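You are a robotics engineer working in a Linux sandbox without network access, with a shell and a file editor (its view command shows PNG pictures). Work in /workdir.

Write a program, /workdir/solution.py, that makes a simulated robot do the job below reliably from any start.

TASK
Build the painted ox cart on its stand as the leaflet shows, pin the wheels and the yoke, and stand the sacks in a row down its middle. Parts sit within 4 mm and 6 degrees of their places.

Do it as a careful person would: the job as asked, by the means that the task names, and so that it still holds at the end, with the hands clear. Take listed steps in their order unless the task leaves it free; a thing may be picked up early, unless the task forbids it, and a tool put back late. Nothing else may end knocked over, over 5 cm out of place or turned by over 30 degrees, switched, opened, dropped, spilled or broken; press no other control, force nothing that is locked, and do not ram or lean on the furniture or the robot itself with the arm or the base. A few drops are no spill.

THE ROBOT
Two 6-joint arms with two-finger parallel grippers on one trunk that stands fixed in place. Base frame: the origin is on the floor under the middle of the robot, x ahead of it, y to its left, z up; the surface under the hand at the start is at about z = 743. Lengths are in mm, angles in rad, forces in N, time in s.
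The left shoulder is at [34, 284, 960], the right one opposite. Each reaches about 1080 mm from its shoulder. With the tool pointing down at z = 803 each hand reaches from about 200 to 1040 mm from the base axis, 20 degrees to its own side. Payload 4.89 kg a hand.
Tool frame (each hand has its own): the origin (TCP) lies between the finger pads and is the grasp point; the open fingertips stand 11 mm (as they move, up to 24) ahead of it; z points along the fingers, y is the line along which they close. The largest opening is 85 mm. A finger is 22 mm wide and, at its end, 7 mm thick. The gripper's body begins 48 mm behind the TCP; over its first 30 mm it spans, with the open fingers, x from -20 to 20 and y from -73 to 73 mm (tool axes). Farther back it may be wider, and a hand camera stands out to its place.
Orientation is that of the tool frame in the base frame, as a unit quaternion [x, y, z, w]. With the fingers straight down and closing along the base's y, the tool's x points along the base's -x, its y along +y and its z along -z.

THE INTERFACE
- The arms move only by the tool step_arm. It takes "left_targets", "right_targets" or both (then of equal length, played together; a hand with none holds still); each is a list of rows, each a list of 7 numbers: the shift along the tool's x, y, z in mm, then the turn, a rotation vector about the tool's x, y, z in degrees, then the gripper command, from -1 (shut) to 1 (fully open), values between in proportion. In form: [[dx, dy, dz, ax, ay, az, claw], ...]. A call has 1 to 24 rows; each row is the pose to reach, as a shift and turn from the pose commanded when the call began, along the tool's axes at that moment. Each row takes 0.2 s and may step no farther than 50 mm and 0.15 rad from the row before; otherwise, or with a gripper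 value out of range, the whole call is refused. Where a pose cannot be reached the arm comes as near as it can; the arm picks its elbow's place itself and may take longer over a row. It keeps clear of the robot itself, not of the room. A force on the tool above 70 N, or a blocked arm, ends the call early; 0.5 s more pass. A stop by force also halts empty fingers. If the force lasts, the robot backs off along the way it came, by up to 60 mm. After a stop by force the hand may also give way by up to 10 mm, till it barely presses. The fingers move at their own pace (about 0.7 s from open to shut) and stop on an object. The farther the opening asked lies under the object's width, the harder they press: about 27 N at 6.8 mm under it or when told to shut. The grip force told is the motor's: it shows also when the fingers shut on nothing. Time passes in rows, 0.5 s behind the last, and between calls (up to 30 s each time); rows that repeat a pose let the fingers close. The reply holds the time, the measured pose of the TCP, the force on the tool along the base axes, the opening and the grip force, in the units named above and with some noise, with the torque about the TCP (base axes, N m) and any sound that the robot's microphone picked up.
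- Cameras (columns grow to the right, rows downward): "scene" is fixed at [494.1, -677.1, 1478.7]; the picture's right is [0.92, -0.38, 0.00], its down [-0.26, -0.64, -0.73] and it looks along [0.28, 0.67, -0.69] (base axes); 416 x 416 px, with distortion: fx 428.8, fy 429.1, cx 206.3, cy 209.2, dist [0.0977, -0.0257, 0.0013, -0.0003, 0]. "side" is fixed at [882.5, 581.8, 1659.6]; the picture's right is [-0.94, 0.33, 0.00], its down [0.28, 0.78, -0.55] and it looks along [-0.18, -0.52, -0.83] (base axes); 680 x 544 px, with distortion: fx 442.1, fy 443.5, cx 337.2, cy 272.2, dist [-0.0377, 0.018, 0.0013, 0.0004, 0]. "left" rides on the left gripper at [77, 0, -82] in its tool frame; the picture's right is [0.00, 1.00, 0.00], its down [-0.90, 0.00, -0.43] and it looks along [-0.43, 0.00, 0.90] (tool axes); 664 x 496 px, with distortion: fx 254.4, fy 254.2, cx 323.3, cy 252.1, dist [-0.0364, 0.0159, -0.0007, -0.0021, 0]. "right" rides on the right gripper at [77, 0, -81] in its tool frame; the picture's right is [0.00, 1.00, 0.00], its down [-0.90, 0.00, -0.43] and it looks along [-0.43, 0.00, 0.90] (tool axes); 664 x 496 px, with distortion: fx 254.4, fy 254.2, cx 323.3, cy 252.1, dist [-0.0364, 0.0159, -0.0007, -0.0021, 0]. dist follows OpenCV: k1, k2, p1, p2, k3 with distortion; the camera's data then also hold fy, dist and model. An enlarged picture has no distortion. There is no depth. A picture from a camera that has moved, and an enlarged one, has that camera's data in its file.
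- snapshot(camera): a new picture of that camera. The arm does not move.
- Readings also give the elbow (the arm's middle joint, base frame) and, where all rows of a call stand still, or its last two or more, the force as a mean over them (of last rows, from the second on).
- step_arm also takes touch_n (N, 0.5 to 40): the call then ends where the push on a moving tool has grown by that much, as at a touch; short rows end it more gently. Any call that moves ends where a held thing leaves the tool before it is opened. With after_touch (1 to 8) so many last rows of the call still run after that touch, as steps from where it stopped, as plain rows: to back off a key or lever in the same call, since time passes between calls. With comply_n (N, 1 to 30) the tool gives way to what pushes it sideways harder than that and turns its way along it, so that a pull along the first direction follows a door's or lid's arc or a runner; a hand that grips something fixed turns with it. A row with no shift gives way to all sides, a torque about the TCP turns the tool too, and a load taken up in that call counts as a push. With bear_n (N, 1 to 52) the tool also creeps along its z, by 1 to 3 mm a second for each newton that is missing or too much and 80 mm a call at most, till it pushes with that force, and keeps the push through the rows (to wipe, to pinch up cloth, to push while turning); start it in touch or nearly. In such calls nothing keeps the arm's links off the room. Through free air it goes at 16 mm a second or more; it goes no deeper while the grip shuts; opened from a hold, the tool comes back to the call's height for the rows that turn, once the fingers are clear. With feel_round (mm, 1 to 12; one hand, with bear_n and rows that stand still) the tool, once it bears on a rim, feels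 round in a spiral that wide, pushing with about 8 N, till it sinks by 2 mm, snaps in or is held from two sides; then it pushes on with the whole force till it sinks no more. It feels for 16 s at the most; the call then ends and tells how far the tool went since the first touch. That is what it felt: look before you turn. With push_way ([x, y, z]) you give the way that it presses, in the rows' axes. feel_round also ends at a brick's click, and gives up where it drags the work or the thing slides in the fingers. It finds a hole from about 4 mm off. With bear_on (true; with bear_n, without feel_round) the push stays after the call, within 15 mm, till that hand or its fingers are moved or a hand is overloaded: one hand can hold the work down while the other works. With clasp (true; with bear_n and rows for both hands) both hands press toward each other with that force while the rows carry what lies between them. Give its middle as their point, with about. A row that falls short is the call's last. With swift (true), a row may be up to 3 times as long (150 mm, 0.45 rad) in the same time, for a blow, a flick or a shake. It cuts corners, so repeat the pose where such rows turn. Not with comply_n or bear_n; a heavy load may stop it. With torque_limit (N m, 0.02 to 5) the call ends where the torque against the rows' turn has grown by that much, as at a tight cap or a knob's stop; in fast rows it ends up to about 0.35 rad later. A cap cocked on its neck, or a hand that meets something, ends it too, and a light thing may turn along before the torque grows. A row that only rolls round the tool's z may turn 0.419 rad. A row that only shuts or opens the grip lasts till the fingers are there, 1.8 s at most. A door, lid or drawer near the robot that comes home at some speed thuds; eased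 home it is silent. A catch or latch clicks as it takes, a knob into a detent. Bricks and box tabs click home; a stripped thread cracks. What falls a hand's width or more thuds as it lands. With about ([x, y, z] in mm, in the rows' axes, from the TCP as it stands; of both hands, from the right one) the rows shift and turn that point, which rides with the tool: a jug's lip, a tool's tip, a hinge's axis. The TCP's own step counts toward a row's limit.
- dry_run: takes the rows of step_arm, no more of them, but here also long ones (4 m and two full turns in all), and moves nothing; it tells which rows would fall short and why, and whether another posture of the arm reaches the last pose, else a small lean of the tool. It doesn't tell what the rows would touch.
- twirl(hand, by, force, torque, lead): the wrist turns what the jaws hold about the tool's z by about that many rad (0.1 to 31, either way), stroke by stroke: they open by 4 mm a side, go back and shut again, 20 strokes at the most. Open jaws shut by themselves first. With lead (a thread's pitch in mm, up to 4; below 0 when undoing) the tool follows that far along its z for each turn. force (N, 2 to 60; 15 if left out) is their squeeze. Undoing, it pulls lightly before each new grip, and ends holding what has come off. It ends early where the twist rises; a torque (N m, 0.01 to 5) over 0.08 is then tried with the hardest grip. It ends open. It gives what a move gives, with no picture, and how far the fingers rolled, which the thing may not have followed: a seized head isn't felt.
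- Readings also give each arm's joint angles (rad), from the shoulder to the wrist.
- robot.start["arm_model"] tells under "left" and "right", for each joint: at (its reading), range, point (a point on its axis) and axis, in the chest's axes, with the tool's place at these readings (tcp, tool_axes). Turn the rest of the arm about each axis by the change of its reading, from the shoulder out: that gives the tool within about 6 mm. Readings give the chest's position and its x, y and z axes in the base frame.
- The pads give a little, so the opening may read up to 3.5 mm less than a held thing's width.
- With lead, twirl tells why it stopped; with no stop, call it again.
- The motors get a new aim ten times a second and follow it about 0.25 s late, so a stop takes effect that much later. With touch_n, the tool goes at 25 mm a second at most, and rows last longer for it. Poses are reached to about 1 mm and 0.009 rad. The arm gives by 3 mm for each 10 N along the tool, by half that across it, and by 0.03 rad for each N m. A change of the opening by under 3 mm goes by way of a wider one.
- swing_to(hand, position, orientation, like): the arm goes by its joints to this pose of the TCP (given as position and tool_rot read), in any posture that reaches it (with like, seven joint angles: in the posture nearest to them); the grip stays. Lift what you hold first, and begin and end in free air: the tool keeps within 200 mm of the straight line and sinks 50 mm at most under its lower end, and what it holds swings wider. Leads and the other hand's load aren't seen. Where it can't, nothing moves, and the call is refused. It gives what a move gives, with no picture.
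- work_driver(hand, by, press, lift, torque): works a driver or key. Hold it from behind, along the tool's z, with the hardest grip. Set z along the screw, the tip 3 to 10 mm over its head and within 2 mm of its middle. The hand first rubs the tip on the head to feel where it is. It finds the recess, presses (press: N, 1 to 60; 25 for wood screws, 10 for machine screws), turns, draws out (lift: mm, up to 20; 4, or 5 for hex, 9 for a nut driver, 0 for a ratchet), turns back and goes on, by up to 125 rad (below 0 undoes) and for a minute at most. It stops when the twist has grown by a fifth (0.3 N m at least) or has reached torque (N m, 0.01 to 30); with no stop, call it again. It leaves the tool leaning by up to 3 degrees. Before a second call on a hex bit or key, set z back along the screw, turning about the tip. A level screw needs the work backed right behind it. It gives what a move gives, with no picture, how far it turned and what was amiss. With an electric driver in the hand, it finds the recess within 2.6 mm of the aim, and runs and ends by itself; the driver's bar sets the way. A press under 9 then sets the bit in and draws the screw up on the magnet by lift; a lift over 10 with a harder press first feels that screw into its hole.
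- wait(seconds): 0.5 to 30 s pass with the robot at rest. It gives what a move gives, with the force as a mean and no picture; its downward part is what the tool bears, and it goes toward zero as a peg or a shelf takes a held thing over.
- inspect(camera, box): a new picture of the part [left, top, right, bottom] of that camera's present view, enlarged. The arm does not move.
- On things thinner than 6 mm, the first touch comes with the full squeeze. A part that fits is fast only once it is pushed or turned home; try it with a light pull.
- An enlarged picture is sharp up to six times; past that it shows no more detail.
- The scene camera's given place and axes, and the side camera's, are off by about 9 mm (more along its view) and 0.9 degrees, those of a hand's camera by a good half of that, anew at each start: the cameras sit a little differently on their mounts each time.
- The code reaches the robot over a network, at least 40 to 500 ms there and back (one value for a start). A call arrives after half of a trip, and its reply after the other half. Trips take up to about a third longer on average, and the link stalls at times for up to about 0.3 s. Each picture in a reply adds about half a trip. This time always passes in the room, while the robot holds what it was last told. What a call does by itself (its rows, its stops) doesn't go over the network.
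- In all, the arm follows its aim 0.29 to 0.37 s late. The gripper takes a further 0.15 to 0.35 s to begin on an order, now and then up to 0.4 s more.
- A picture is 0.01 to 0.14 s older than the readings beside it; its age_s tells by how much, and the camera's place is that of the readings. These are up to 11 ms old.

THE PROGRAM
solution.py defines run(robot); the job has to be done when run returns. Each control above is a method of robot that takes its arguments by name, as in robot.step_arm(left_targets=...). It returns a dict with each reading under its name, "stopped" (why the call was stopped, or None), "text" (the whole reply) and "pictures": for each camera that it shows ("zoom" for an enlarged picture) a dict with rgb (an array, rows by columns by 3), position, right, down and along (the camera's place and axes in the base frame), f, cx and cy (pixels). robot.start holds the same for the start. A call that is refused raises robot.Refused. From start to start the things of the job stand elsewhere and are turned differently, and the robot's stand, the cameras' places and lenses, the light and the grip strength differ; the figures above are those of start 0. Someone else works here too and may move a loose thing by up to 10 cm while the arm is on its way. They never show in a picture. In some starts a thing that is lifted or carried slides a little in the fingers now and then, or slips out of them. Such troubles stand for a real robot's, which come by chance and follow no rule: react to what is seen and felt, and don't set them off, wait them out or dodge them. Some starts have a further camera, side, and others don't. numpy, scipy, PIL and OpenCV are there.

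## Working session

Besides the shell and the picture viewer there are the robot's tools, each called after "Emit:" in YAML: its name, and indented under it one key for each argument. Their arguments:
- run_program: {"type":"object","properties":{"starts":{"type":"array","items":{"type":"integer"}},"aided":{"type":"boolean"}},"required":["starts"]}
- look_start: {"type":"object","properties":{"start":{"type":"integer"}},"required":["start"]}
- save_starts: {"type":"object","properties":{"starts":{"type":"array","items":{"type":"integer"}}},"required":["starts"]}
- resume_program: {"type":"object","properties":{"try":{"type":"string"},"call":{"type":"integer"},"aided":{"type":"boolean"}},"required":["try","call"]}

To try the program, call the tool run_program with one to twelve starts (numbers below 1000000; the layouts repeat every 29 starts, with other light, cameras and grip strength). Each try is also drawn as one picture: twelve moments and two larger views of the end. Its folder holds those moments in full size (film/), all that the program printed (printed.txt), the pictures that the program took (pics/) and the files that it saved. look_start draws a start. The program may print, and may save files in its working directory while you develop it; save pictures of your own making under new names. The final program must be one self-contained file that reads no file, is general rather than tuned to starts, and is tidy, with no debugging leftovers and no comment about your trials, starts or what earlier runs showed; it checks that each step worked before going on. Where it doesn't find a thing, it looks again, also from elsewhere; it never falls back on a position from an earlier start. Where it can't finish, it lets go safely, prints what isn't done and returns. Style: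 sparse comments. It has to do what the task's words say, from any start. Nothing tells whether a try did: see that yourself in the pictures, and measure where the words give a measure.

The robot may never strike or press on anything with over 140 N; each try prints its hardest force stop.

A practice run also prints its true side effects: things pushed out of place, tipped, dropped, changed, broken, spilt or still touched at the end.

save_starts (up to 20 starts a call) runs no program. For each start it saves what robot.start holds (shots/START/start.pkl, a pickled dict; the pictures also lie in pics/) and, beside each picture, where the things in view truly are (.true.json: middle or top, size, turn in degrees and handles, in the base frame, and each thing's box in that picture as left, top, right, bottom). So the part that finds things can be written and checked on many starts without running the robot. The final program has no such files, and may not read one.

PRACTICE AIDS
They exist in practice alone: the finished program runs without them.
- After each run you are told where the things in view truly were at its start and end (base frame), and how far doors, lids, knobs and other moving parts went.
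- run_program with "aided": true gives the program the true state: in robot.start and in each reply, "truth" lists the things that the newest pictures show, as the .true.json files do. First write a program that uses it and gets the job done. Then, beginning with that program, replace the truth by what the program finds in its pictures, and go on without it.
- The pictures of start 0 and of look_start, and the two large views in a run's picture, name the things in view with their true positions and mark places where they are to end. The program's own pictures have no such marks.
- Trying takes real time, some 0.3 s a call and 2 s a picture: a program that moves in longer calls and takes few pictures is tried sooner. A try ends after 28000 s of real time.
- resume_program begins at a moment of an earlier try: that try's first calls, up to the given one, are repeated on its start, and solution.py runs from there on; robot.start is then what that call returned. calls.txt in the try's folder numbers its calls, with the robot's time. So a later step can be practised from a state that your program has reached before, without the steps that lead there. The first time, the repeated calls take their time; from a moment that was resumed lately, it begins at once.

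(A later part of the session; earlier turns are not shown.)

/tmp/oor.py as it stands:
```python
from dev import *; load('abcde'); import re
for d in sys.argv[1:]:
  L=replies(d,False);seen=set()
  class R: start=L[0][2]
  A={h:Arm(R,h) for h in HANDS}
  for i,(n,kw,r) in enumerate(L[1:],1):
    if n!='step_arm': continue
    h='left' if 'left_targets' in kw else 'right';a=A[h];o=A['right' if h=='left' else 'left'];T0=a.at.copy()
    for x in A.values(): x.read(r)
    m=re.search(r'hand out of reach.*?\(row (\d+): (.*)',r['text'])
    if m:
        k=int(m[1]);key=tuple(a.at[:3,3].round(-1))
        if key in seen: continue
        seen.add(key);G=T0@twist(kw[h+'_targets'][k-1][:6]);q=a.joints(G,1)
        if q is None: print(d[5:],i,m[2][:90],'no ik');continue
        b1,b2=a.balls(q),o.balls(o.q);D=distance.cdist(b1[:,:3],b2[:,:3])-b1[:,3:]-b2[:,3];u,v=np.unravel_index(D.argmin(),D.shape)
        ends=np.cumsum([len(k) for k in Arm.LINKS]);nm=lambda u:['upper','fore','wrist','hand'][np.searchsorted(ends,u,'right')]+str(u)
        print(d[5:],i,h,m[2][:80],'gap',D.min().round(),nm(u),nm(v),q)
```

Emit:
run_program:
  starts: [0,5,1,6,9,18,13,14,15,16,17,19]
  aided: true

```text
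start 0: the program ran to its end; ended at 616 s after 237 calls; force stops 0; side effects: cart wheel right on the floor; picture: runs/016_start0/film.png
truly, at the start (base frame, mm): cart stand middle [795.0, 16.0, 803.0], turned -98.0 degrees; painted wheel middle [822.0, 320.0, 816.0], turned -2.0 degrees; brass pin middle [551.0, -50.0, 749.0], turned 172.0 degrees; cart side middle [815.0, 218.0, 791.0], turned -3.0 degrees; cart gate middle [720.0, 267.0, 794.0], turned -93.0 degrees; painted wheel middle [830.0, -349.0, 816.0], turned 158.0 degrees; brass pin middle [702.0, -261.0, 770.0], turned -111.0 degrees; cart side middle [866.0, -253.0, 791.0], turned -21.0 degrees; cart gate middle [758.0, -260.0, 794.0], turned -111.0 degrees; grooved stake middle [671.0, 345.0, 801.0], turned -93.0 degrees; grooved stake middle [664.0, 195.0, 801.0], turned -93.0 degrees; grooved stake middle [737.0, -171.0, 801.0], turned 69.0 degrees; grooved stake middle [682.0, -311.0, 801.0], turned 69.0 degrees; ox yoke middle [864.0, 436.0, 756.0], turned 6.0 degrees; brass pin middle [722.0, 407.0, 749.0], turned 59.0 degrees; little coffee sack middle [594.0, -163.0, 784.0], turned -52.0 degrees
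truly, at the end (base frame, mm): cart stand middle [795.0, 15.0, 803.0], turned -98.0 degrees; painted wheel middle [860.0, 82.0, 827.0], turned 172.0 degrees; brass pin middle [551.0, -50.0, 749.0], turned 172.0 degrees; cart side middle [815.0, 218.0, 791.0], turned -3.0 degrees; cart gate middle [720.0, 267.0, 794.0], turned -93.0 degrees; painted wheel middle [1161.0, 1547.0, 15.0], turned 101.0 degrees; brass pin middle [702.0, -261.0, 770.0], turned -111.0 degrees; cart side middle [866.0, -253.0, 791.0], turned -21.0 degrees; cart gate middle [758.0, -260.0, 794.0], turned -111.0 degrees; grooved stake middle [671.0, 345.0, 801.0], turned -93.0 degrees; grooved stake middle [664.0, 195.0, 801.0], turned -93.0 degrees; grooved stake middle [737.0, -171.0, 801.0], turned 69.0 degrees; grooved stake middle [682.0, -311.0, 801.0], turned 69.0 degrees; ox yoke middle [864.0, 436.0, 756.0], turned 6.0 degrees; brass pin middle [722.0, 407.0, 749.0], turned 59.0 degrees; little coffee sack middle [594.0, -163.0, 784.0], turned -52.0 degrees
Trying again: dropped on purpose.
Trying again: dropped on purpose.
Trying again: no wheel is found.
Trying again: no wheel is found.
Not done: stake, stake, stake, stake, gate, gate, side, side, wheel, wheel pin, wheel pin, yoke, yoke pin, sack, sack, sack

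start 5: the program ran to its end; ended at 433 s after 165 calls; force stops 0; side effects: none; picture: runs/016_start5/film.png
truly, at the start (base frame, mm): cart stand middle [773.0, -23.0, 803.0], turned -89.0 degrees; painted wheel middle [831.0, 260.0, 816.0], turned 1.0 degrees; brass pin middle [752.0, 320.0, 749.0], turned 107.0 degrees; cart side middle [831.0, 157.0, 791.0], turned 1.0 degrees; cart gate middle [732.0, 201.0, 794.0], turned -89.0 degrees; painted wheel middle [824.0, -325.0, 816.0], turned -172.0 degrees; brass pin middle [669.0, -313.0, 770.0], turned -81.0 degrees; cart side middle [807.0, -224.0, 791.0], turned 9.0 degrees; cart gate middle [717.0, -283.0, 794.0], turned -81.0 degrees; grooved stake middle [680.0, 275.0, 801.0], turned -89.0 degrees; grooved stake middle [681.0, 125.0, 801.0], turned -89.0 degrees; grooved stake middle [654.0, -217.0, 801.0], turned 99.0 degrees; grooved stake middle [677.0, -365.0, 801.0], turned 99.0 degrees; ox yoke middle [581.0, 239.0, 756.0], turned -123.0 degrees; brass pin middle [584.0, 86.0, 749.0], turned 86.0 degrees; little coffee sack middle [574.0, 3.0, 784.0], turned -158.0 degrees
truly, at the end (base frame, mm): cart stand middle [773.0, -23.0, 803.0], turned -89.0 degrees; painted wheel middle [827.0, 53.0, 827.0], turned 1.0 degrees; brass pin middle [752.0, 320.0, 749.0], turned 107.0 degrees; cart side middle [831.0, 157.0, 791.0], turned 1.0 degrees; cart gate middle [732.0, 201.0, 794.0], turned -89.0 degrees; painted wheel middle [830.0, -97.0, 827.0], turned 1.0 degrees; brass pin middle [669.0, -313.0, 770.0], turned -81.0 degrees; cart side middle [807.0, -224.0, 791.0], turned 9.0 degrees; cart gate middle [717.0, -283.0, 794.0], turned -81.0 degrees; grooved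 stake middle [680.0, 276.0, 801.0], turned -89.0 degrees; grooved stake middle [681.0, 126.0, 801.0], turned -89.0 degrees; grooved stake middle [654.0, -217.0, 801.0], turned 99.0 degrees; grooved stake middle [677.0, -365.0, 801.0], turned 99.0 degrees; ox yoke middle [581.0, 239.0, 756.0], turned -123.0 degrees; brass pin middle [584.0, 86.0, 749.0], turned 86.0 degrees; little coffee sack middle [574.0, 3.0, 784.0], turned -158.0 degrees
Trying again: the right arm is hindered by the other.
Trying again: dropped on purpose.
Not done: stake, stake, stake, stake, gate, gate, side, side, wheel pin, wheel pin, yoke, yoke pin, sack, sack, sack

start 1: the program ran to its end; ended at 1191 s after 761 calls; force stops 0; side effects: none; picture: runs/016_start1/film.png
truly, at the start (base frame, mm): cart stand middle [750.0, 10.0, 803.0], turned -90.0 degrees; painted wheel middle [873.0, 337.0, 816.0], turned -7.0 degrees; brass pin middle [946.0, 122.0, 749.0], turned -175.0 degrees; cart side middle [859.0, 236.0, 791.0], turned -7.0 degrees; cart gate middle [767.0, 293.0, 794.0], turned -97.0 degrees; painted wheel middle [902.0, -304.0, 816.0], turned -169.0 degrees; brass pin middle [747.0, -299.0, 770.0], turned -78.0 degrees; cart side middle [880.0, -204.0, 791.0], turned 12.0 degrees; cart gate middle [793.0, -267.0, 794.0], turned -78.0 degrees; grooved stake middle [725.0, 374.0, 801.0], turned -97.0 degrees; grooved stake middle [706.0, 225.0, 801.0], turned -97.0 degrees; grooved stake middle [727.0, -204.0, 801.0], turned 102.0 degrees; grooved stake middle [757.0, -351.0, 801.0], turned 102.0 degrees; ox yoke middle [568.0, 147.0, 756.0], turned -80.0 degrees; brass pin middle [949.0, 46.0, 749.0], turned 33.0 degrees; little coffee sack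 middle [658.0, -182.0, 784.0], turned 172.0 degrees
truly, at the end (base frame, mm): cart stand middle [749.0, 13.0, 803.0], turned -90.0 degrees; painted wheel middle [803.0, 88.0, 827.0], turned 0.0 degrees; brass pin middle [946.0, 122.0, 749.0], turned -175.0 degrees; cart side middle [859.0, 233.0, 791.0], turned -6.0 degrees; cart gate middle [764.0, 290.0, 794.0], turned -97.0 degrees; painted wheel middle [804.0, -62.0, 828.0], turned -179.0 degrees; brass pin middle [747.0, -299.0, 770.0], turned -78.0 degrees; cart side middle [880.0, -204.0, 791.0], turned 12.0 degrees; cart gate middle [793.0, -267.0, 794.0], turned -78.0 degrees; grooved stake middle [723.0, 369.0, 801.0], turned -97.0 degrees; grooved stake middle [706.0, 220.0, 801.0], turned -96.0 degrees; grooved stake middle [727.0, -204.0, 801.0], turned 102.0 degrees; grooved stake middle [757.0, -351.0, 801.0], turned 102.0 degrees; ox yoke middle [568.0, 147.0, 756.0], turned -80.0 degrees; brass pin middle [949.0, 46.0, 749.0], turned 33.0 degrees; little coffee sack middle [658.0, -182.0, 784.0], turned 172.0 degrees
Trying again: the wheel met something on its way.
Not done: stake, stake, stake, stake, gate, gate, side, side, wheel pin, wheel pin, yoke, yoke pin, sack, sack, sack

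start 6: the program ran to its end; ended at 1279 s after 520 calls; force stops 0; side effects: none; picture: runs/016_start6/film.png
truly, at the start (base frame, mm): cart stand middle [750.0, 110.0, 803.0], turned -90.0 degrees; painted wheel middle [832.0, 412.0, 816.0], turned 1.0 degrees; brass pin middle [699.0, 492.0, 749.0], turned 123.0 degrees; cart side middle [830.0, 310.0, 791.0], turned 0.0 degrees; cart gate middle [732.0, 355.0, 794.0], turned -90.0 degrees; painted wheel middle [875.0, -212.0, 816.0], turned 179.0 degrees; brass pin middle [724.0, -174.0, 770.0], turned -91.0 degrees; cart side middle [875.0, -109.0, 791.0], turned -1.0 degrees; cart gate middle [777.0, -153.0, 794.0], turned -91.0 degrees; grooved stake middle [680.0, 430.0, 801.0], turned -90.0 degrees; grooved stake middle [680.0, 280.0, 801.0], turned -90.0 degrees; grooved stake middle [726.0, -77.0, 801.0], turned 89.0 degrees; grooved stake middle [723.0, -227.0, 801.0], turned 89.0 degrees; ox yoke middle [594.0, 403.0, 756.0], turned -106.0 degrees; brass pin middle [718.0, 242.0, 749.0], turned 75.0 degrees; little coffee sack middle [544.0, 159.0, 784.0], turned 111.0 degrees
truly, at the end (base frame, mm): cart stand middle [750.0, 110.0, 803.0], turned -90.0 degrees; painted wheel middle [805.0, 185.0, 827.0], turned 179.0 degrees; brass pin middle [805.0, 206.0, 829.0], turned -7.0 degrees; cart side middle [805.0, 158.0, 893.0], turned 0.0 degrees; cart gate middle [735.0, 110.0, 896.0], turned 90.0 degrees; painted wheel middle [805.0, 35.0, 827.0], turned 179.0 degrees; brass pin middle [625.0, 110.0, 848.0], turned -13.0 degrees; cart side middle [805.0, 62.0, 893.0], turned 0.0 degrees; cart gate middle [875.0, 111.0, 896.0], turned -89.0 degrees; grooved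 stake middle [875.0, 158.0, 889.0], turned -179.0 degrees; grooved stake middle [735.0, 158.0, 889.0], turned -91.0 degrees; grooved stake middle [875.0, 62.0, 889.0], turned 90.0 degrees; grooved stake middle [735.0, 62.0, 889.0], turned 0.0 degrees; ox yoke middle [625.0, 110.0, 848.0], turned 90.0 degrees; brass pin middle [805.0, 14.0, 829.0], turned 165.0 degrees; little coffee sack middle [763.0, 109.0, 904.0], turned 134.0 degrees
Trying again: the stake is not where it was.
The cart is built, pinned and loaded.

start 9: the program ran to its end; ended at 1115 s after 532 calls; force stops 0; side effects: none; picture: runs/016_start9/film.png
truly, at the start (base frame, mm): cart stand middle [744.0, 3.0, 803.0], turned -91.0 degrees; painted wheel middle [818.0, 290.0, 816.0], turned 1.0 degrees; brass pin middle [840.0, 395.0, 749.0], turned -15.0 degrees; cart side middle [818.0, 188.0, 791.0], turned 1.0 degrees; cart gate middle [719.0, 231.0, 794.0], turned -89.0 degrees; painted wheel middle [837.0, -317.0, 816.0], turned 170.0 degrees; brass pin middle [694.0, -256.0, 770.0], turned -100.0 degrees; cart side middle [853.0, -216.0, 791.0], turned -10.0 degrees; cart gate middle [749.0, -243.0, 794.0], turned -100.0 degrees; grooved stake middle [666.0, 306.0, 801.0], turned -89.0 degrees; grooved stake middle [668.0, 156.0, 801.0], turned -89.0 degrees; grooved stake middle [710.0, -160.0, 801.0], turned 80.0 degrees; grooved stake middle [685.0, -308.0, 801.0], turned 80.0 degrees; ox yoke middle [572.0, 262.0, 756.0], turned -95.0 degrees; brass pin middle [924.0, 241.0, 749.0], turned -172.0 degrees; little coffee sack middle [542.0, 143.0, 784.0], turned -91.0 degrees
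truly, at the end (base frame, mm): cart stand middle [744.0, 3.0, 803.0], turned -91.0 degrees; painted wheel middle [800.0, 77.0, 827.0], turned 0.0 degrees; brass pin middle [797.0, -93.0, 829.0], turned 105.0 degrees; cart side middle [799.0, 50.0, 893.0], turned -1.0 degrees; cart gate middle [728.0, 4.0, 896.0], turned -91.0 degrees; painted wheel middle [797.0, -73.0, 827.0], turned 179.0 degrees; brass pin middle [619.0, 6.0, 848.0], turned 15.0 degrees; cart side middle [799.0, -46.0, 893.0], turned 0.0 degrees; cart gate middle [868.0, 2.0, 896.0], turned 89.0 degrees; grooved stake middle [729.0, 51.0, 889.0], turned -91.0 degrees; grooved stake middle [728.0, -45.0, 889.0], turned -1.0 degrees; grooved stake middle [869.0, 49.0, 889.0], turned 179.0 degrees; grooved stake middle [868.0, -47.0, 889.0], turned 89.0 degrees; ox yoke middle [619.0, 6.0, 848.0], turned -91.0 degrees; brass pin middle [800.0, 98.0, 829.0], turned 1.0 degrees; little coffee sack middle [756.0, 3.0, 904.0], turned -77.0 degrees
Trying again: the stake does not sit right.
The cart is built, pinned and loaded.

start 18: the program ran to its end; ended at 1371 s after 563 calls; force stops 0; side effects: none; picture: runs/016_start18/film.png
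truly, at the start (base frame, mm): cart stand middle [833.0, -40.0, 803.0], turned -85.0 degrees; painted wheel middle [846.0, 289.0, 816.0], turned -3.0 degrees; brass pin middle [598.0, 1.0, 749.0], turned 177.0 degrees; cart side middle [838.0, 187.0, 791.0], turned -3.0 degrees; cart gate middle [743.0, 238.0, 794.0], turned -93.0 degrees; painted wheel middle [831.0, -383.0, 816.0], turned 160.0 degrees; brass pin middle [700.0, -299.0, 770.0], turned -110.0 degrees; cart side middle [864.0, -286.0, 791.0], turned -20.0 degrees; cart gate middle [756.0, -296.0, 794.0], turned -110.0 degrees; grooved stake middle [695.0, 316.0, 801.0], turned -93.0 degrees; grooved stake middle [686.0, 166.0, 801.0], turned -93.0 degrees; grooved stake middle [733.0, -208.0, 801.0], turned 70.0 degrees; grooved stake middle [682.0, -349.0, 801.0], turned 70.0 degrees; ox yoke middle [586.0, 306.0, 756.0], turned 110.0 degrees; brass pin middle [563.0, -123.0, 749.0], turned 75.0 degrees; little coffee sack middle [631.0, -73.0, 784.0], turned -133.0 degrees
truly, at the end (base frame, mm): cart stand middle [795.0, -24.0, 803.0], turned -86.0 degrees; painted wheel middle [845.0, 54.0, 827.0], turned 4.0 degrees; brass pin middle [844.0, 75.0, 829.0], turned -12.0 degrees; cart side middle [847.0, 28.0, 893.0], turned 4.0 degrees; cart gate middle [921.0, -16.0, 896.0], turned 94.0 degrees; painted wheel middle [855.0, -96.0, 827.0], turned 4.0 degrees; brass pin middle [857.0, -116.0, 829.0], turned 146.0 degrees; cart side middle [854.0, -69.0, 893.0], turned 4.0 degrees; cart gate middle [781.0, -26.0, 896.0], turned -85.0 degrees; grooved stake middle [777.0, 23.0, 889.0], turned -86.0 degrees; grooved stake middle [917.0, 32.0, 889.0], turned -177.0 degrees; grooved stake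 middle [784.0, -74.0, 889.0], turned 4.0 degrees; grooved stake middle [923.0, -64.0, 889.0], turned 93.0 degrees; ox yoke middle [671.0, -33.0, 848.0], turned -86.0 degrees; brass pin middle [671.0, -33.0, 848.0], turned 110.0 degrees; little coffee sack middle [893.0, -18.0, 904.0], turned -144.0 degrees
Trying again: left arm: stopped in row 4 (left hand): the held thing left the tool; the commanded pose is now the measured one.
Trying again: the grip on the yoke is wrong.
The cart is built, pinned and loaded.

start 13: the program ran to its end; ended at 1387 s after 687 calls; force stops 0; side effects: none; picture: runs/016_start13/film.png
truly, at the start (base frame, mm): cart stand middle [750.0, 10.0, 803.0], turned -90.0 degrees; painted wheel middle [850.0, 345.0, 816.0], turned 4.0 degrees; brass pin middle [851.0, 153.0, 749.0], turned -80.0 degrees; cart side middle [855.0, 242.0, 791.0], turned 3.0 degrees; cart gate middle [754.0, 282.0, 794.0], turned -87.0 degrees; painted wheel middle [881.0, -317.0, 816.0], turned -169.0 degrees; brass pin middle [652.0, -218.0, 749.0], turned -178.0 degrees; cart side middle [859.0, -217.0, 791.0], turned 12.0 degrees; cart gate middle [772.0, -281.0, 794.0], turned -78.0 degrees; grooved stake middle [698.0, 353.0, 801.0], turned -87.0 degrees; grooved stake middle [707.0, 204.0, 801.0], turned -87.0 degrees; grooved stake middle [706.0, -218.0, 801.0], turned 102.0 degrees; grooved stake middle [736.0, -365.0, 801.0], turned 102.0 degrees; ox yoke middle [608.0, 298.0, 756.0], turned 110.0 degrees; brass pin middle [916.0, 147.0, 749.0], turned -65.0 degrees; little coffee sack middle [565.0, -91.0, 784.0], turned -163.0 degrees
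truly, at the end (base frame, mm): cart stand middle [750.0, 9.0, 803.0], turned -90.0 degrees; painted wheel middle [805.0, 84.0, 827.0], turned 1.0 degrees; brass pin middle [805.0, -87.0, 829.0], turned 76.0 degrees; cart side middle [804.0, 57.0, 893.0], turned 0.0 degrees; cart gate middle [874.0, 9.0, 896.0], turned 90.0 degrees; painted wheel middle [805.0, -66.0, 827.0], turned 180.0 degrees; brass pin middle [805.0, 106.0, 829.0], turned -17.0 degrees; cart side middle [805.0, -38.0, 893.0], turned 0.0 degrees; cart gate middle [735.0, 9.0, 896.0], turned 91.0 degrees; grooved stake middle [735.0, 57.0, 889.0], turned -90.0 degrees; grooved stake middle [735.0, -39.0, 889.0], turned 0.0 degrees; grooved stake middle [875.0, 57.0, 889.0], turned -180.0 degrees; grooved stake middle [875.0, -38.0, 889.0], turned 90.0 degrees; ox yoke middle [625.0, 9.0, 848.0], turned -90.0 degrees; brass pin middle [625.0, 8.0, 848.0], turned -13.0 degrees; little coffee sack middle [806.0, 9.0, 904.0], turned 171.0 degrees
Trying again: the stake does not sit right.
Trying again: the pin is not seen in the hand.
Trying again: the yoke met something on its way.
Trying again: the yoke does not go in.
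The cart is built, pinned and loaded.

start 14: the program ran to its end; ended at 1037 s after 531 calls; force stops 0; side effects: none; picture: runs/016_start14/film.png
truly, at the start (base frame, mm): cart stand middle [786.0, -99.0, 803.0], turned -91.0 degrees; painted wheel middle [827.0, 199.0, 816.0], turned 1.0 degrees; brass pin middle [821.0, 301.0, 749.0], turned 108.0 degrees; cart side middle [826.0, 96.0, 791.0], turned 0.0 degrees; cart gate middle [728.0, 141.0, 794.0], turned -90.0 degrees; painted wheel middle [909.0, -386.0, 816.0], turned -175.0 degrees; brass pin middle [755.0, -366.0, 770.0], turned -84.0 degrees; cart side middle [898.0, -284.0, 791.0], turned 6.0 degrees; cart gate middle [805.0, -339.0, 794.0], turned -84.0 degrees; grooved stake middle [675.0, 216.0, 801.0], turned -90.0 degrees; grooved stake middle [676.0, 66.0, 801.0], turned -90.0 degrees; grooved stake middle [745.0, -269.0, 801.0], turned 96.0 degrees; grooved stake middle [760.0, -418.0, 801.0], turned 96.0 degrees; ox yoke middle [603.0, 236.0, 756.0], turned -90.0 degrees; brass pin middle [578.0, 112.0, 749.0], turned 32.0 degrees; little coffee sack middle [612.0, -247.0, 784.0], turned -88.0 degrees
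truly, at the end (base frame, mm): cart stand middle [786.0, -99.0, 803.0], turned -91.0 degrees; painted wheel middle [843.0, -25.0, 827.0], turned -1.0 degrees; brass pin middle [843.0, -4.0, 829.0], turned 14.0 degrees; cart side middle [841.0, -52.0, 893.0], turned -1.0 degrees; cart gate middle [911.0, -101.0, 896.0], turned -91.0 degrees; painted wheel middle [840.0, -175.0, 828.0], turned -180.0 degrees; brass pin middle [661.0, -97.0, 848.0], turned 14.0 degrees; cart side middle [840.0, -147.0, 893.0], turned -1.0 degrees; cart gate middle [771.0, -99.0, 896.0], turned 89.0 degrees; grooved stake middle [912.0, -53.0, 889.0], turned 179.0 degrees; grooved stake middle [772.0, -51.0, 889.0], turned -91.0 degrees; grooved stake middle [910.0, -149.0, 889.0], turned 89.0 degrees; grooved stake middle [770.0, -147.0, 889.0], turned -1.0 degrees; ox yoke middle [661.0, -97.0, 848.0], turned -90.0 degrees; brass pin middle [839.0, -196.0, 829.0], turned 174.0 degrees; little coffee sack middle [883.0, -101.0, 904.0], turned -89.0 degrees
The cart is built, pinned and loaded.

start 15: the program ran to its end; ended at 1186 s after 505 calls; force stops 0; side effects: none; picture: runs/016_start15/film.png
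truly, at the start (base frame, mm): cart stand middle [768.0, 2.0, 803.0], turned -89.0 degrees; painted wheel middle [837.0, 301.0, 816.0], turned -3.0 degrees; brass pin middle [794.0, 428.0, 749.0], turned -90.0 degrees; cart side middle [828.0, 199.0, 791.0], turned -4.0 degrees; cart gate middle [734.0, 250.0, 794.0], turned -94.0 degrees; painted wheel middle [832.0, -348.0, 816.0], turned 151.0 degrees; brass pin middle [716.0, -245.0, 770.0], turned -118.0 degrees; cart side middle [879.0, -257.0, 791.0], turned -28.0 degrees; cart gate middle [772.0, -250.0, 794.0], turned -118.0 degrees; grooved stake middle [687.0, 328.0, 801.0], turned -94.0 degrees; grooved stake middle [677.0, 179.0, 801.0], turned -94.0 degrees; grooved stake middle [761.0, -160.0, 801.0], turned 62.0 degrees; grooved stake middle [691.0, -292.0, 801.0], turned 62.0 degrees; ox yoke middle [606.0, 296.0, 756.0], turned -87.0 degrees; brass pin middle [554.0, 254.0, 749.0], turned 63.0 degrees; little coffee sack middle [583.0, -178.0, 784.0], turned -111.0 degrees
truly, at the end (base frame, mm): cart stand middle [768.0, 2.0, 803.0], turned -89.0 degrees; painted wheel middle [821.0, 78.0, 827.0], turned 180.0 degrees; brass pin middle [821.0, 99.0, 829.0], turned -3.0 degrees; cart side middle [822.0, 51.0, 893.0], turned 1.0 degrees; cart gate middle [892.0, 4.0, 896.0], turned 91.0 degrees; painted wheel middle [824.0, -72.0, 827.0], turned 3.0 degrees; brass pin middle [643.0, -1.0, 848.0], turned -29.0 degrees; cart side middle [824.0, -45.0, 893.0], turned 1.0 degrees; cart gate middle [753.0, 2.0, 896.0], turned -88.0 degrees; grooved stake middle [892.0, 52.0, 889.0], turned -179.0 degrees; grooved stake middle [752.0, 49.0, 889.0], turned -89.0 degrees; grooved stake middle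 [754.0, -46.0, 889.0], turned 1.0 degrees; grooved stake middle [894.0, -44.0, 889.0], turned 91.0 degrees; ox yoke middle [643.0, -1.0, 848.0], turned 92.0 degrees; brass pin middle [825.0, -93.0, 829.0], turned 173.0 degrees; little coffee sack middle [866.0, 4.0, 904.0], turned -67.0 degrees
Trying again: the hand met something on its way to the yoke.
The cart is built, pinned and loaded.

start 16: the program ran to its end; ended at 1114 s after 566 calls; force stops 0; side effects: none; picture: runs/016_start16/film.png
truly, at the start (base frame, mm): cart stand middle [781.0, -11.0, 803.0], turned -92.0 degrees; painted wheel middle [883.0, 356.0, 816.0], turned 10.0 degrees; brass pin middle [903.0, 440.0, 749.0], turned -79.0 degrees; cart side middle [899.0, 255.0, 791.0], turned 10.0 degrees; cart gate middle [794.0, 283.0, 794.0], turned -80.0 degrees; painted wheel middle [831.0, -293.0, 816.0], turned 179.0 degrees; brass pin middle [680.0, -257.0, 770.0], turned -90.0 degrees; cart side middle [830.0, -190.0, 791.0], turned 0.0 degrees; cart gate middle [732.0, -235.0, 794.0], turned -90.0 degrees; grooved stake middle [730.0, 348.0, 801.0], turned -80.0 degrees; grooved stake middle [756.0, 200.0, 801.0], turned -80.0 degrees; grooved stake middle [680.0, -160.0, 801.0], turned 90.0 degrees; grooved stake middle [680.0, -310.0, 801.0], turned 90.0 degrees; ox yoke middle [633.0, 261.0, 756.0], turned -83.0 degrees; brass pin middle [594.0, 144.0, 749.0], turned -180.0 degrees; little coffee sack middle [569.0, -31.0, 784.0], turned -105.0 degrees
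truly, at the end (base frame, mm): cart stand middle [781.0, -11.0, 803.0], turned -92.0 degrees; painted wheel middle [839.0, 63.0, 827.0], turned -2.0 degrees; brass pin middle [839.0, 83.0, 829.0], turned -78.0 degrees; cart side middle [838.0, 35.0, 893.0], turned -2.0 degrees; cart gate middle [766.0, -11.0, 896.0], turned -91.0 degrees; painted wheel middle [834.0, -88.0, 827.0], turned 178.0 degrees; brass pin middle [833.0, -108.0, 829.0], turned -166.0 degrees; cart side middle [835.0, -60.0, 893.0], turned -2.0 degrees; cart gate middle [906.0, -14.0, 896.0], turned 88.0 degrees; grooved stake middle [908.0, 33.0, 889.0], turned 178.0 degrees; grooved stake middle [768.0, 38.0, 889.0], turned -93.0 degrees; grooved stake middle [765.0, -58.0, 889.0], turned -2.0 degrees; grooved stake middle [905.0, -62.0, 889.0], turned 88.0 degrees; ox yoke middle [656.0, -7.0, 848.0], turned -92.0 degrees; brass pin middle [656.0, -7.0, 848.0], turned 177.0 degrees; little coffee sack middle [837.0, -13.0, 904.0], turned -129.0 degrees
Trying again: the grip on the pin is wrong.
Trying again: the pin is not seen in the hand.
The cart is built, pinned and loaded.

start 17: the program ran to its end; ended at 1161 s after 497 calls; force stops 0; side effects: none; picture: runs/016_start17/film.png
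truly, at the start (base frame, mm): cart stand middle [777.0, 87.0, 803.0], turned -89.0 degrees; painted wheel middle [811.0, 392.0, 816.0], turned 5.0 degrees; brass pin middle [951.0, 282.0, 749.0], turned 175.0 degrees; cart side middle [818.0, 290.0, 791.0], turned 5.0 degrees; cart gate middle [716.0, 327.0, 794.0], turned -85.0 degrees; painted wheel middle [872.0, -207.0, 816.0], turned -172.0 degrees; brass pin middle [654.0, -172.0, 749.0], turned -180.0 degrees; cart side middle [856.0, -106.0, 791.0], turned 8.0 degrees; cart gate middle [766.0, -165.0, 794.0], turned -82.0 degrees; grooved stake middle [659.0, 398.0, 801.0], turned -85.0 degrees; grooved stake middle [671.0, 248.0, 801.0], turned -85.0 degrees; grooved stake middle [703.0, -99.0, 801.0], turned 98.0 degrees; grooved stake middle [725.0, -247.0, 801.0], turned 98.0 degrees; ox yoke middle [588.0, 316.0, 756.0], turned -91.0 degrees; brass pin middle [652.0, 467.0, 749.0], turned 65.0 degrees; little coffee sack middle [587.0, 58.0, 784.0], turned 81.0 degrees
truly, at the end (base frame, mm): cart stand middle [777.0, 87.0, 803.0], turned -89.0 degrees; painted wheel middle [831.0, 163.0, 827.0], turned 177.0 degrees; brass pin middle [652.0, 85.0, 848.0], turned 20.0 degrees; cart side middle [831.0, 136.0, 893.0], turned 1.0 degrees; cart gate middle [761.0, 87.0, 896.0], turned -89.0 degrees; painted wheel middle [833.0, 13.0, 827.0], turned -179.0 degrees; brass pin middle [834.0, -8.0, 829.0], turned 155.0 degrees; cart side middle [832.0, 40.0, 893.0], turned 1.0 degrees; cart gate middle [901.0, 90.0, 896.0], turned -89.0 degrees; grooved stake middle [761.0, 135.0, 889.0], turned -90.0 degrees; grooved stake middle [763.0, 39.0, 889.0], turned 1.0 degrees; grooved stake middle [901.0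, 137.0, 889.0], turned -179.0 degrees; grooved stake middle [903.0, 41.0, 889.0], turned 91.0 degrees; ox yoke middle [652.0, 85.0, 848.0], turned -89.0 degrees; brass pin middle [830.0, 184.0, 829.0], turned 3.0 degrees; little coffee sack middle [831.0, 88.0, 904.0], turned 100.0 degrees
The cart is built, pinned and loaded.

start 19: the program ran to its end; ended at 1166 s after 489 calls; force stops 0; side effects: none; picture: runs/016_start19/film.png
truly, at the start (base frame, mm): cart stand middle [707.0, 4.0, 803.0], turned -92.0 degrees; painted wheel middle [859.0, 295.0, 816.0], turned 4.0 degrees; brass pin middle [750.0, 420.0, 749.0], turned 169.0 degrees; cart side middle [862.0, 193.0, 791.0], turned 3.0 degrees; cart gate middle [762.0, 233.0, 794.0], turned -87.0 degrees; painted wheel middle [867.0, -308.0, 816.0], turned 177.0 degrees; brass pin middle [718.0, -265.0, 770.0], turned -93.0 degrees; cart side middle [871.0, -206.0, 791.0], turned -3.0 degrees; cart gate middle [771.0, -246.0, 794.0], turned -93.0 degrees; grooved stake middle [706.0, 305.0, 801.0], turned -87.0 degrees; grooved stake middle [714.0, 155.0, 801.0], turned -87.0 degrees; grooved stake middle [723.0, -168.0, 801.0], turned 87.0 degrees; grooved stake middle [715.0, -318.0, 801.0], turned 87.0 degrees; ox yoke middle [582.0, 322.0, 756.0], turned -109.0 degrees; brass pin middle [692.0, 386.0, 749.0], turned -159.0 degrees; little coffee sack middle [590.0, -154.0, 784.0], turned 54.0 degrees
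truly, at the end (base frame, mm): cart stand middle [707.0, 4.0, 803.0], turned -92.0 degrees; painted wheel middle [764.0, 77.0, 827.0], turned -3.0 degrees; brass pin middle [765.0, 98.0, 829.0], turned -3.0 degrees; cart side middle [763.0, 50.0, 893.0], turned -2.0 degrees; cart gate middle [692.0, 4.0, 896.0], turned -91.0 degrees; painted wheel middle [759.0, -73.0, 827.0], turned 178.0 degrees; brass pin middle [582.0, 8.0, 848.0], turned -28.0 degrees; cart side middle [760.0, -45.0, 893.0], turned -2.0 degrees; cart gate middle [831.0, 0.0, 896.0], turned 88.0 degrees; grooved stake middle [693.0, 52.0, 889.0], turned -92.0 degrees; grooved stake middle [690.0, -43.0, 889.0], turned -2.0 degrees; grooved stake middle [833.0, 48.0, 889.0], turned 178.0 degrees; grooved stake middle [830.0, -47.0, 889.0], turned 88.0 degrees; ox yoke middle [582.0, 7.0, 848.0], turned -92.0 degrees; brass pin middle [759.0, -94.0, 829.0], turned 134.0 degrees; little coffee sack middle [761.0, 3.0, 904.0], turned 82.0 degrees
The cart is built, pinned and loaded.
```

```bash
cd /workdir; grep PROBE runs/016_start1/notes.txt | awk '{k=$4" r"$5; n[k]++; if($8>6) ok[k]++; d[k]=d[k]" "$8} END{for(k in n) print k, ok[k]+0"/"n[k], d[k]}' | sort; grep -v "PROBE\|gauge" runs/016_start1/notes.txt | tail -12 | cut -c1-200; grep -c . /tmp/mk400.txt; grep -v " ok " /tmp/mk400.txt | cut -c1-400; grep "END" runs/016_*/notes.txt
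```

```text
A r1.2 7/8  8.46 7.63 8.36 3.19 8.78 8.36 7.95 7.96
A r2 1/8  6.16 3.23 2.22 -3.01 0.39 3.18 3.14 2.56
B r1.2 5/8  8.46 8.66 8.4 2.98 2.23 7.56 3.63 8.94
B r2 2/8  7.77 0.03 0.36 -3.6 2.09 -0.38 8.74 -0.32
C r1.2 8/8  8.58 7.69 8.5 7.02 8.2 8.52 8.56 7.76
C r2 4/8  8.65 7.79 0.65 -1.33 3.75 8.1 8.38 2.23
D r1.2 7/8  8.12 8.37 3.61 7.17 7.57 8.36 8.39 7.05
D r2 6/8  8.03 7.44 -0.83 -0.38 6.02 8.28 8.35 7.53
E r1.2 7/8  7.69 8.79 10.04 7.43 5.62 8.21 13.62 9.42
E r2 4/8  9.52 5.7 0.19 0.41 3.28 12.16 9.62 6.37
668 1014s in hand 1 0.79 [-1.65 -1.17 0.52 -0.06 6.3 -0]
693 1047s in hand 1 0.78 [-1.13 -1.42 0.18 -0.08 5.43 0.04]
701 1057s in hand 1 0.77 [-1.6 -1.24 0.11 -0.31 5.48 0.24]
724 1093s insert 0 off [-0.13 -0.48 -0.44 -0.2 -0.07 0.3] short 0.04 True then [0.17 -0.07 0.02 -0.2 -0.07 0.3] [0 -0.8 -0.5]
728 1098s confirm [0.79 0.82] [0.3 0.06 0.34 -0.19 -0.2 0]
739 1132s review wheel 0.84 [-0.34 0.26 -0.24 0.09 0.05 -0.03]
739 1132s review wheel 0.86 [-1.05 -0.85 0.17 -0.21 -0.3 -0.44]
749 1157s review wheel 0.81 [-0.03 0.4 0.39 0.59 -0.15 0.13]
749 1157s review wheel 0.81 [-0.35 -0.32 -0.23 -0.25 -0.15 -0.25]
758 1177s review wheel 0.81 [0.32 0.06 0.57 0.17 -0.01 0.31]
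758 1177s review wheel 0.79 [-0.17 -0.2 -0.27 -0.33 -0.15 -0.21]
761 1191s END real 2306 cpu 74
70
414 L28 side FAIL 195s cpu220 [[945 65 746.] z[-0.1 -1  0 ]] take:ld hand hand hand hand hand letgo [[ 650 -540 695.] z[ 1 -0 0.]] !{'the left arm is in the way': 4}
419 L22 sack FAIL 148s cpu47 [[786 108 883.] z[-0 -1 0.]] [[788 107 883.] z[-0 -1 -0.]] [[789 107 883.] z[-0 -1 0.]] [[788 107 883.] z[-0 -1 0.]] [[789 107 883.] z[-0 -1 0.]] [[786 107 883.] z[-0.1 -1 -0 ]] [[789 107 883.] z[-0.1 -1 -0 ]] [[786 107 883.] z[-0.1 -1  0 ]] [[788 107 883.] z[-0.1 -1 -0 ]] [[789 107 883.] z[-0.1 -1  0 ]] [[789 107 883.] z[-0.1 -1  0 ]] !{'no way is found to bring a sac
429 L2 wheel FAIL 842s cpu459 [[811 410 768.] z[ 0.1 -0.3 -0.9]] DRAG210 [[610 459 762.] z[-0 -0 -1.]] DRAG30 [[611 489 762.] z[-0 -0 -1.]] DRAG30 [[585 474 762.] z[-0 -0 -1.]] DRAG30 [[614 482 762.] z[-0 -0 -1.]] DRAG30 [[585 489 762.] z[-0 -0 -1.]] DRAG30 [[585 519 762.] z[-0 -0 -1.]]
438 L26 sack FAIL 684s cpu946 [[929 101 883.] z[ 0.2 1 -0 ]] take:ld put [[655 560 772.] z[-0 0 1.]] take:rd put [[595 -40 772.] z[-0 0 1.]] take:ld put [[ 595 -280 772.] z[0 0 1.]] take:rd put [[595 -40 772.] z[-0 0 1.]]
450 L0 wheel FAIL 121s cpu14 [[851 384 777.] z[-0 -0.1 -1 ]] take:ld hand hand hand hand letgo [[655 561 677.] z[ 0 -1 -0.1]] !{'the right arm is in the way': 4}
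runs/016_start0/notes.txt:237 616s END real 1127 cpu 63
runs/016_start1/notes.txt:761 1191s END real 2306 cpu 74
runs/016_start13/notes.txt:687 1387s END real 2586 cpu 151
runs/016_start14/notes.txt:531 1036s END real 1925 cpu 84
runs/016_start15/notes.txt:505 1186s END real 2140 cpu 94
runs/016_start16/notes.txt:566 1114s END real 2035 cpu 103
runs/016_start17/notes.txt:497 1161s END real 2079 cpu 92
runs/016_start18/notes.txt:563 1370s END real 2333 cpu 137
runs/016_start19/notes.txt:489 1166s END real 2093 cpu 83
runs/016_start5/notes.txt:165 433s END real 882 cpu 51
runs/016_start6/notes.txt:520 1279s END real 2200 cpu 120
runs/016_start9/notes.txt:532 1115s END real 2025 cpu 92
```

```bash
cd /workdir && grep -v "seed\|large\|furniture\|leaflet\|survey" runs/016_start5/notes.txt | cut -c1-210; echo; grep -v "seed\|large\|furniture\|leaflet\|survey" runs/016_start0/notes.txt | cut -c1-210 | head -40; ./py /tmp/oor.py runs/016_start* | cut -c1-200
```

```text
20 46s == wheel right 1.53 True [823 -317 816] -> [829 -89 828] z [-0.12 0.81 -0.57] 6 2
22 82s sight wheel 0.88 [0.04 0.05 0.37 -0.12 -0.2 -0.11]
25 89s grip 28 [0.65 -0.12 0.03 0.25 -0.12 -0.33] [0.14 -0.22 0]
29 104s mishap
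30 105s onward right 2 1.92 [829 -89 828] None
37 126s gauge 2 [0.81 0.85] in hand [-0.86 -0.5 0.73 -0.67 -0.3 0.47] holder [-0.37 0.72 0.04]
40 129s gauge 2 [0.82 0.84] in hand [-0.87 -0.59 0.62 -0.64 -0.16 0.45] holder [-0.13 0.05 0.02]
45 137s insert 0 off [-0.79 -0.11 1.14 -0.09 0.16 0.12] short 43 True then [-0.08 0.01 0 0.06 -0.02 0.23] [0.6 -0.6 -0.7]
48 138s gauge 2 [0.83 0.86] in hand [-0.71 -0.71 0.61 -0.6 -0.75 0.42] holder [-0.01 -0.04 -0]
50 145s insert 1 off [-0.08 -0.06 -0.18 -0.03 0.02 -0.02] short 0.41 False then [0.36 -0.39 0.01 0.08 -0.09 0.01] [0.6 -2.5 -1.1]
54 149s confirm [0.78 0.75] [0.47 0.02 0.2 -0.1 0.08 0]
54 149s == wheel left 1.61 True [831 253 816] -> [827 46 828] z [0.01 -0.82 -0.57] 6 2
57 157s sight wheel 0.81 [0.01 0.68 1.56 -0.39 0.26 0.09]
60 164s grip 28.1 [0.05 -0.66 -0.57 0.1 0.1 -0.27] [-0.05 0.06 -0.06]
66 180s DROP [704 472 867]
66 180s mishap
81 219s   truth [746 536 755] 67 180 off [0.32 1.31 -0.1] tilt 180
88 244s   truth [746 536 755] 67 180 off [-0.3 0.95 0.58] tilt 180
88 244s close wheel 2 [[[746 537 763] [0 -0 -1] [1 0.71]]]
88 244s fallen wheel [704 472 867] [[746 537 763] [0 -0 -1] [0 -1 0]]
88 244s == wheel left 33 False [746 537 763] -> [827 46 828] z [-0.18 0.68 -0.71] 3.5 18
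90 250s sight wheel 0.72 [0.28 -0.94 0.04 -0.06 -0.01 0.57]
93 257s grip 17.2 [-0.17 2.59 -2.98 -0.96 -0.22 0.1] [-0.13 -0.74 3.73]
96 264s onward left 1 20.31 None [704 436 868]
103 286s in hand 1 0.81 [0.1 0.16 2.34 -0.88 -0.61 0.08]
106 293s grip 9 [0.1 0.22 -0.13 -0.14 0.13 -0] [-0.22 0.17 -0.01]
110 304s onward right 1 5.06 [827 46 828] None
116 321s gauge 2 [0.78 0.76] in hand [3.36 0.85 1.33 -0.08 -0.13 -0.02] holder [0.07 -0.41 -0.06]
120 325s gauge 2 [0.83 0.76] in hand [3.25 1.34 1.49 0.08 -0.13 0.14] holder [-0.06 -0.21 0.01]
123 328s gauge 2 [0.82 0.77] in hand [3.27 1 0.95 0.02 -0.13 -0.06] holder [0.04 0.09 -0.02]
128 336s insert 0 off [-0.71 0.25 -0.1 -0.04 0.1 0.03] short 39 True then [0.1 -0.3 0.12 -0.15 0.09 0.26] [-1.4 0.1 0.1]
129 338s push 29.07 True [0.5 0.1 -1]
130 342s push -0.52 False [0.2 -0.3 -0.5]
134 347s confirm [0.83 0.81] [0.49 0.03 0.46 -0.25 -0.15 0]
143 367s review wheel 0.88 [-0 0.12 0.12 0.13 -0.26 0.25]
143 367s review wheel 0.82 [-0.11 0.01 -0.13 -0.07 0.16 0.17]
153 396s review wheel 0.9 [0.29 0.38 0.71 0.27 -0.05 0.08]
153 396s review wheel 0.87 [-0.12 0.08 -0.26 -0.09 0.09 0.1]
162 419s review wheel 0.83 [0.24 0.11 0.24 0.19 -0.06 0.18]
162 419s review wheel 0.74 [-0.29 0.03 0.6 0.26 0.13 0.23]
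165 433s END real 882 cpu 51

20 43s == wheel left 1.5 True [821 312 816] -> [858 73 828] z [-0.04 -0.82 -0.57] 6 2
22 78s sight wheel 0.87 [0.03 0.47 1.59 -0.3 0.03 0.1]
25 84s grip 28.2 [-0.32 0.76 0.27 0.09 0.02 -0.1] [0.03 0.17 0.37]
31 99s DROP [668 575 857]
31 99s mishap
43 124s close wheel 2 [[[707 620 762] [0 0 -1] [0.18 0.17]]]
43 124s fallen wheel [669 574 857] [[707 620 762] [0 0 -1] [1 -0.01 0]]
43 124s == wheel left 35 False [707 620 762] -> [858 73 828] z [0.18 -0.68 -0.71] 3.5 17
46 134s sight wheel 0.84 [0.06 -0.06 0 0.02 -0.23 -0.31]
49 140s grip 19.3 [-0.09 -1.16 -1.37 0.61 0.18 0.12] [-0.14 0.1 3.89]
52 147s onward left 1 22.67 None [660 -496 859]
61 176s in hand 1 0.79 [0.16 -0.61 -0.67 0.49 -0.63 -0.16]
64 182s grip 8.6 [-0.26 -0.2 -0.09 -0.12 -0.32 0.11] [0.05 0.01 -0.03]
69 198s onward right 1 6.2 [858 73 828] None
75 216s gauge 2 [0.69 0.8] in hand [0.68 -0.15 0.72 -0.38 0.32 -0.53] holder [-0.09 0.36 -0.04]
78 219s gauge 2 [0.84 0.72] in hand [1.15 0.05 0.7 0.1 0.32 -0.18] holder [-0.1 -0.24 0.01]
81 225s insert 0 off [0.12 0.26 0.08 0.03 -0.35 0.31] short 23.01 True then [0.47 -0.52 -0.44 -0.09 -0.34 0.42] [-0.7 0.4 -0.6]
82 228s push 0.9 True [0.4 0.3 -0.7]
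86 232s confirm [0.89 0.84] [0.38 0.19 0.24 0.07 0.07 0]
86 232s == wheel right 1.64 True [832 -344 816] -> [839 -60 828] z [0.3 0.76 -0.57] 6 2
89 241s sight wheel 0.9 [-0 0.51 -0.21 0.09 -0.35 -0.11]
92 248s grip 28 [-0.64 -0.35 0.66 -0.05 -0.29 0.42] [-0.85 0.23 0.07]
98 267s DROP [718 -416 884]
98 267s mishap
134 353s fallen wheel [718 -416 884] None
170 444s mishap
204 528s mishap
204 528s FAILED SEAT wheel
212 548s review wheel 0.94 [-0.33 0.01 0.26 0.14 0.12 -0.06]
224 581s review wheel 0.91 [0.08 0.41 0.24 0.26 -0.11 -0.05]
233 601s review wheel 0.75 [-0.28 -0.06 -0.52 -0.06 0.62 -0.09]
237 616s END real 1127 cpu 63
016_start0 30 joint 3 at its end (1 is at the shoulder); short by 13.0 mm and 0.0 rad) no ik
016_start5 29 right the arm would meet the robot's body; short by 18.0 mm and 0.017 rad) gap 442.0 upper2 upper2 [-0.02  0.77  1.33  2.14  2.77 -1.61]
016_start5 65 joint 3 at its end (1 is at the shoulder); short by 17.0 mm and 0.0 rad) no ik
```

```bash
cd /workdir && for s in 9 13 15 16 18 6; do echo "--- $s"; grep -v "seed\|large\|furniture\|leaflet\|survey\|review" runs/016_start$s/notes.txt | grep -B3 -A4 "mishap" | cut -c1-200; done
```

```text
--- 9
53 150s insert 0 off [-0.32 -0.42 0.41 0.13 0.03 -0.07] short 0.31 False then [0.09 0.15 0 0.02 0.03 -0.05] [-0.6 0.6 3.8]
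57 154s   fits [0.58 0.53 0.58 0.62]
57 154s confirm [0.57 0.94] [-0.38 0.59 -0.5 -0.15 0.03 -95]
57 154s mishap
65 176s locate stand [0.86 0.81] [0.29 -0.44 -0.07]
69 186s   fits [0.61 0.76 0.67 0.49]
69 186s examine stake 0.76 [0.41 1.22 0.38 -0.08 -0.04 95]
69 186s == stake right 0.95 True [686 -309 810] -> [869 -47 898] z [0.25 -0.04 -0.97] 6 10
--- 13
54 148s insert 0 off [0.1 -0.72 0.81 0.19 0.36 0.35] short -0.01 False then [-0.06 -0.34 0.02 0.19 0.36 0.35] [-0.4 -0.1 3]
58 152s   fits [0.57 0.61 0.63 0.59]
58 152s confirm [0.57 0.88] [-0.28 0.43 -0.5 -0.09 0.01 177]
58 152s mishap
65 172s locate stand [0.85 0.35] [0.16 -0.1 0.04]
69 179s   fits [0.42 0.61 0.74 0.62]
69 179s examine stake 0.74 [-1.15 0.1 1.09 0.13 -0 -175]
69 179s == stake right 1 True [738 -365 810] -> [876 -37 898] z [0.25 0.05 -0.97] 6 10
--
322 672s grip 12.2 [-0.17 0.86 0.42 -0.25 -0.07 0.34] [-0.16 0.02 0.05]
329 691s in hand 21 0.41 [-4.86 -0.04 -1.17 0.29 -1.95 -0.18]
329 691s gauge 2 [0.21 0.74] in hand [0.16 0.39 0.13 0.05 1.28 -0.05] holder [-0.03 -0.62 0.04]
329 691s mishap
330 694s onward left 2 7.62 [807 105 843] None
334 697s in hand 21 0.71 [-0.03 1.26 0.58 -0.47 -0.41 -0.16]
334 697s gauge 2 [0.63 0.76] in hand [0.52 2.03 1.23 -0.2 -0.91 0.2] holder [0.12 -0.25 0.04]
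338 704s gauge 2 [0.68 0.72] in hand [0.86 1.87 0.4 -0.07 -1.32 0.07] holder [-0.21 0.28 -0.08]
--
436 952s gauge 2 [0.58 0.72] in hand [1.97 1.98 -0.27 -0.62 -0.26 -0.46] holder [0.08 -0.78 -0.22]
440 957s in hand 23 0.69 [1.32 1.74 -0.66 -0.81 -0.15 -0.56]
440 957s gauge 2 [0.61 0.7] in hand [1.43 1.72 -0.62 -0.89 -0.1 -0.58] holder [-0.12 -0.21 -0.03]
443 963s mishap
444 964s onward left 2 3.6 [626 10.12 850] None
448 968s in hand 23 0.69 [1.95 1.93 -0.71 -0.76 -0.2 -0.58]
448 968s gauge 2 [0.6 0.72] in hand [1.37 1.91 -0.75 -0.82 -0.18 -0.57] holder [-0.01 -0.15 -0.01]
451 971s in hand 23 0.69 [1.81 1.93 -0.75 -0.79 -0.22 -0.6]
--
485 1012s insert 6 off [0.11 -0.16 0.14 0.05 0.18 -0.29] short 5.59 True then [1.58 -0.9 -0.05 0.07 0.18 3.05] [-0.1 0.4 0.3]
491 1019s insert 7 off [-0.32 0.65 0.53 0.22 0.25 0.22] short 5.99 True then [1.34 0.35 -0.02 0.24 0.09 2.54] [0.6 -0.4 0.4]
497 1025s insert 8 off [-0.44 0.56 -0.38 -0.01 -0.07 -0.03] short 6 True then [0.29 1.02 0.02 0.01 -0.06 3.23] [0.2 -0.6 0.9]
500 1028s mishap
501 1030s onward left 3 8.56 [566 240 757] None
511 1053s   truth [568 238 756] -136 0 off [1.45 1.16 0.87] tilt 0.11
511 1053s close yoke 2 [[[569 239 758] [0 0 1] [3.48 0.5]]]
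511 1053s looked for yoke [[569 239 758] [0 0 1] [3.18 -0.84 1.12]]
--- 15
349 804s == yoke right 2.51 True [605 296 757] -> [641 -0.18 850] z [-0.02 0.26 -0.97] 6 4
352 817s sight yoke 0.85 [-0.02 -0.5 0.03 -0 -0.05 -0.05]
354 821s touch on the way in [-0.56 -0.09 -13.05 0.01 0.2 -0.02] [-0.4 0.9 0.6]
356 826s mishap
363 848s   truth [634 346 756] -86 0 off [-0.61 0.79 -0.1] tilt 0.4
363 848s close yoke 2 [[[633 347 757] [-0 0.01 1] [58 0.57]]]
365 856s   truth [634 346 756] -86 0 off [-1.11 0.89 1.43] tilt 0.45
365 856s close yoke 3 [[[633 347 759] [0 -0.01 1] [58 0.92]]]
--- 16
322 632s == pin left 6.66 True [891 438 750] -> [841 83 842] z [0.58 0.12 -0.81] 6 7
325 642s sight pin 0.66 [0.02 -0.42 -0.06 -0.07 -0.01 0]
328 649s grip 0 [0.54 -0.13 0.05 -0.28 -0.03 -0.46] [0.22 -0.13 -0.08]
330 653s mishap
336 669s   truth [951 462 749] -79 90 off [0.2 -1.44 1.3] tilt 90
336 669s close pin 2 [[[938 458 750] [-0.98 -0.18 -0] [51 1.38]]]
339 677s   truth [951 462 749] -79 90 off [0.88 -0.12 0.35] tilt 90
339 677s close pin 3 [[[939 459 749] [-0.98 -0.19 0] [52 1.44]]]
--
370 740s grip 12.2 [-0.16 -0.29 0.19 0.27 0.03 0.31] [-0.02 -0.16 0.02]
377 757s in hand 22 0.5 [1.09 0.35 1.4 0.09 0.59 0.08]
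377 757s gauge 2 [0.4 0.89] in hand [1.43 0.43 1.04 0.15 0.26 0.04] holder [-0.39 -0.28 0.07]
377 757s mishap
378 760s onward right 2 3.92 [835 -109 843] None
382 763s in hand 22 0.51 [1.16 -0.01 1.3 0.01 0.8 0]
382 763s gauge 2 [0.44 0.9] in hand [1.5 0.04 0.83 -0.03 0.43 -0.01] holder [-0.15 -0.08 -0.01]
385 766s in hand 22 0.6 [0.86 0.19 1.13 0.02 1.09 0.03]
--- 18
338 822s sight pin 0.79 [0.03 -0.41 1.13 0.16 0.01 -0]
341 829s grip 12.1 [0.22 1.02 -0.14 -0.01 0.39 -0.02] [0.21 -0.22 -0.09]
343 833s STOP stopped in row 4 (left hand): the held thing left the tool; the commanded pose is now the measured one
343 833s mishap
352 857s   truth [596 1 749] 178 90 off [-0.78 1.04 0.31] tilt 90
356 867s   truth [596 1 749] 178 90 off [-0.8 0.84 0.16] tilt 90
356 867s close pin 2 [[[596 14.83 749] [0.04 1 -0] [0.31 0.63]]]
356 867s fallen pin [596 16.11 782] [[596 14.83 749] [0.04 1 -0] [0 0 1]]
--
382 924s == yoke left 2.52 True [586 307 757] -> [670 -31 850] z [-0.09 0.24 -0.97] 6 3
385 935s sight yoke 0.83 [-0.48 0.02 0.02 0 0.03 -0.14]
388 942s grip 0.4 [-0.36 0.42 -0.56 -0.12 0.02 0.31] [-0.11 0.16 -0.03]
390 947s mishap
396 962s   truth [626 341 756] 107 0 off [-0.38 -0.23 0.83] tilt 0.77
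396 962s close yoke 2 [[[626 341 758] [0.01 0.01 1] [52 2.88]]]
399 974s   truth [626 341 756] 107 0 off [-0.57 0.11 0.55] tilt 0.39
399 974s close yoke 3 [[[625 341 758] [0 0.01 1] [53 2.81]]]
--- 6
37 132s   fits [0.17 0.28 0.29 0.23]
37 132s   fits [0.17 0.13 0.23 0.04 0.08]
37 132s sight stake 0.23 [-4.21 3.79 -0.02 -0.26 -3 -0.15]
37 132s mishap
43 145s locate rack [0.95 0.8 0.86 0.92 0.92 0.86] [-1.54 14.81 -1.68]
47 155s   fits [0.84 0.55 0.43 0.66]
47 155s examine stake 0.84 [-0.16 -0.61 0.16 0.21 0.08 -0.11]
47 155s == stake left 1.07 True [683 448 810] -> [874 158 898] z [0.02 0.26 -0.97] 6 8
```

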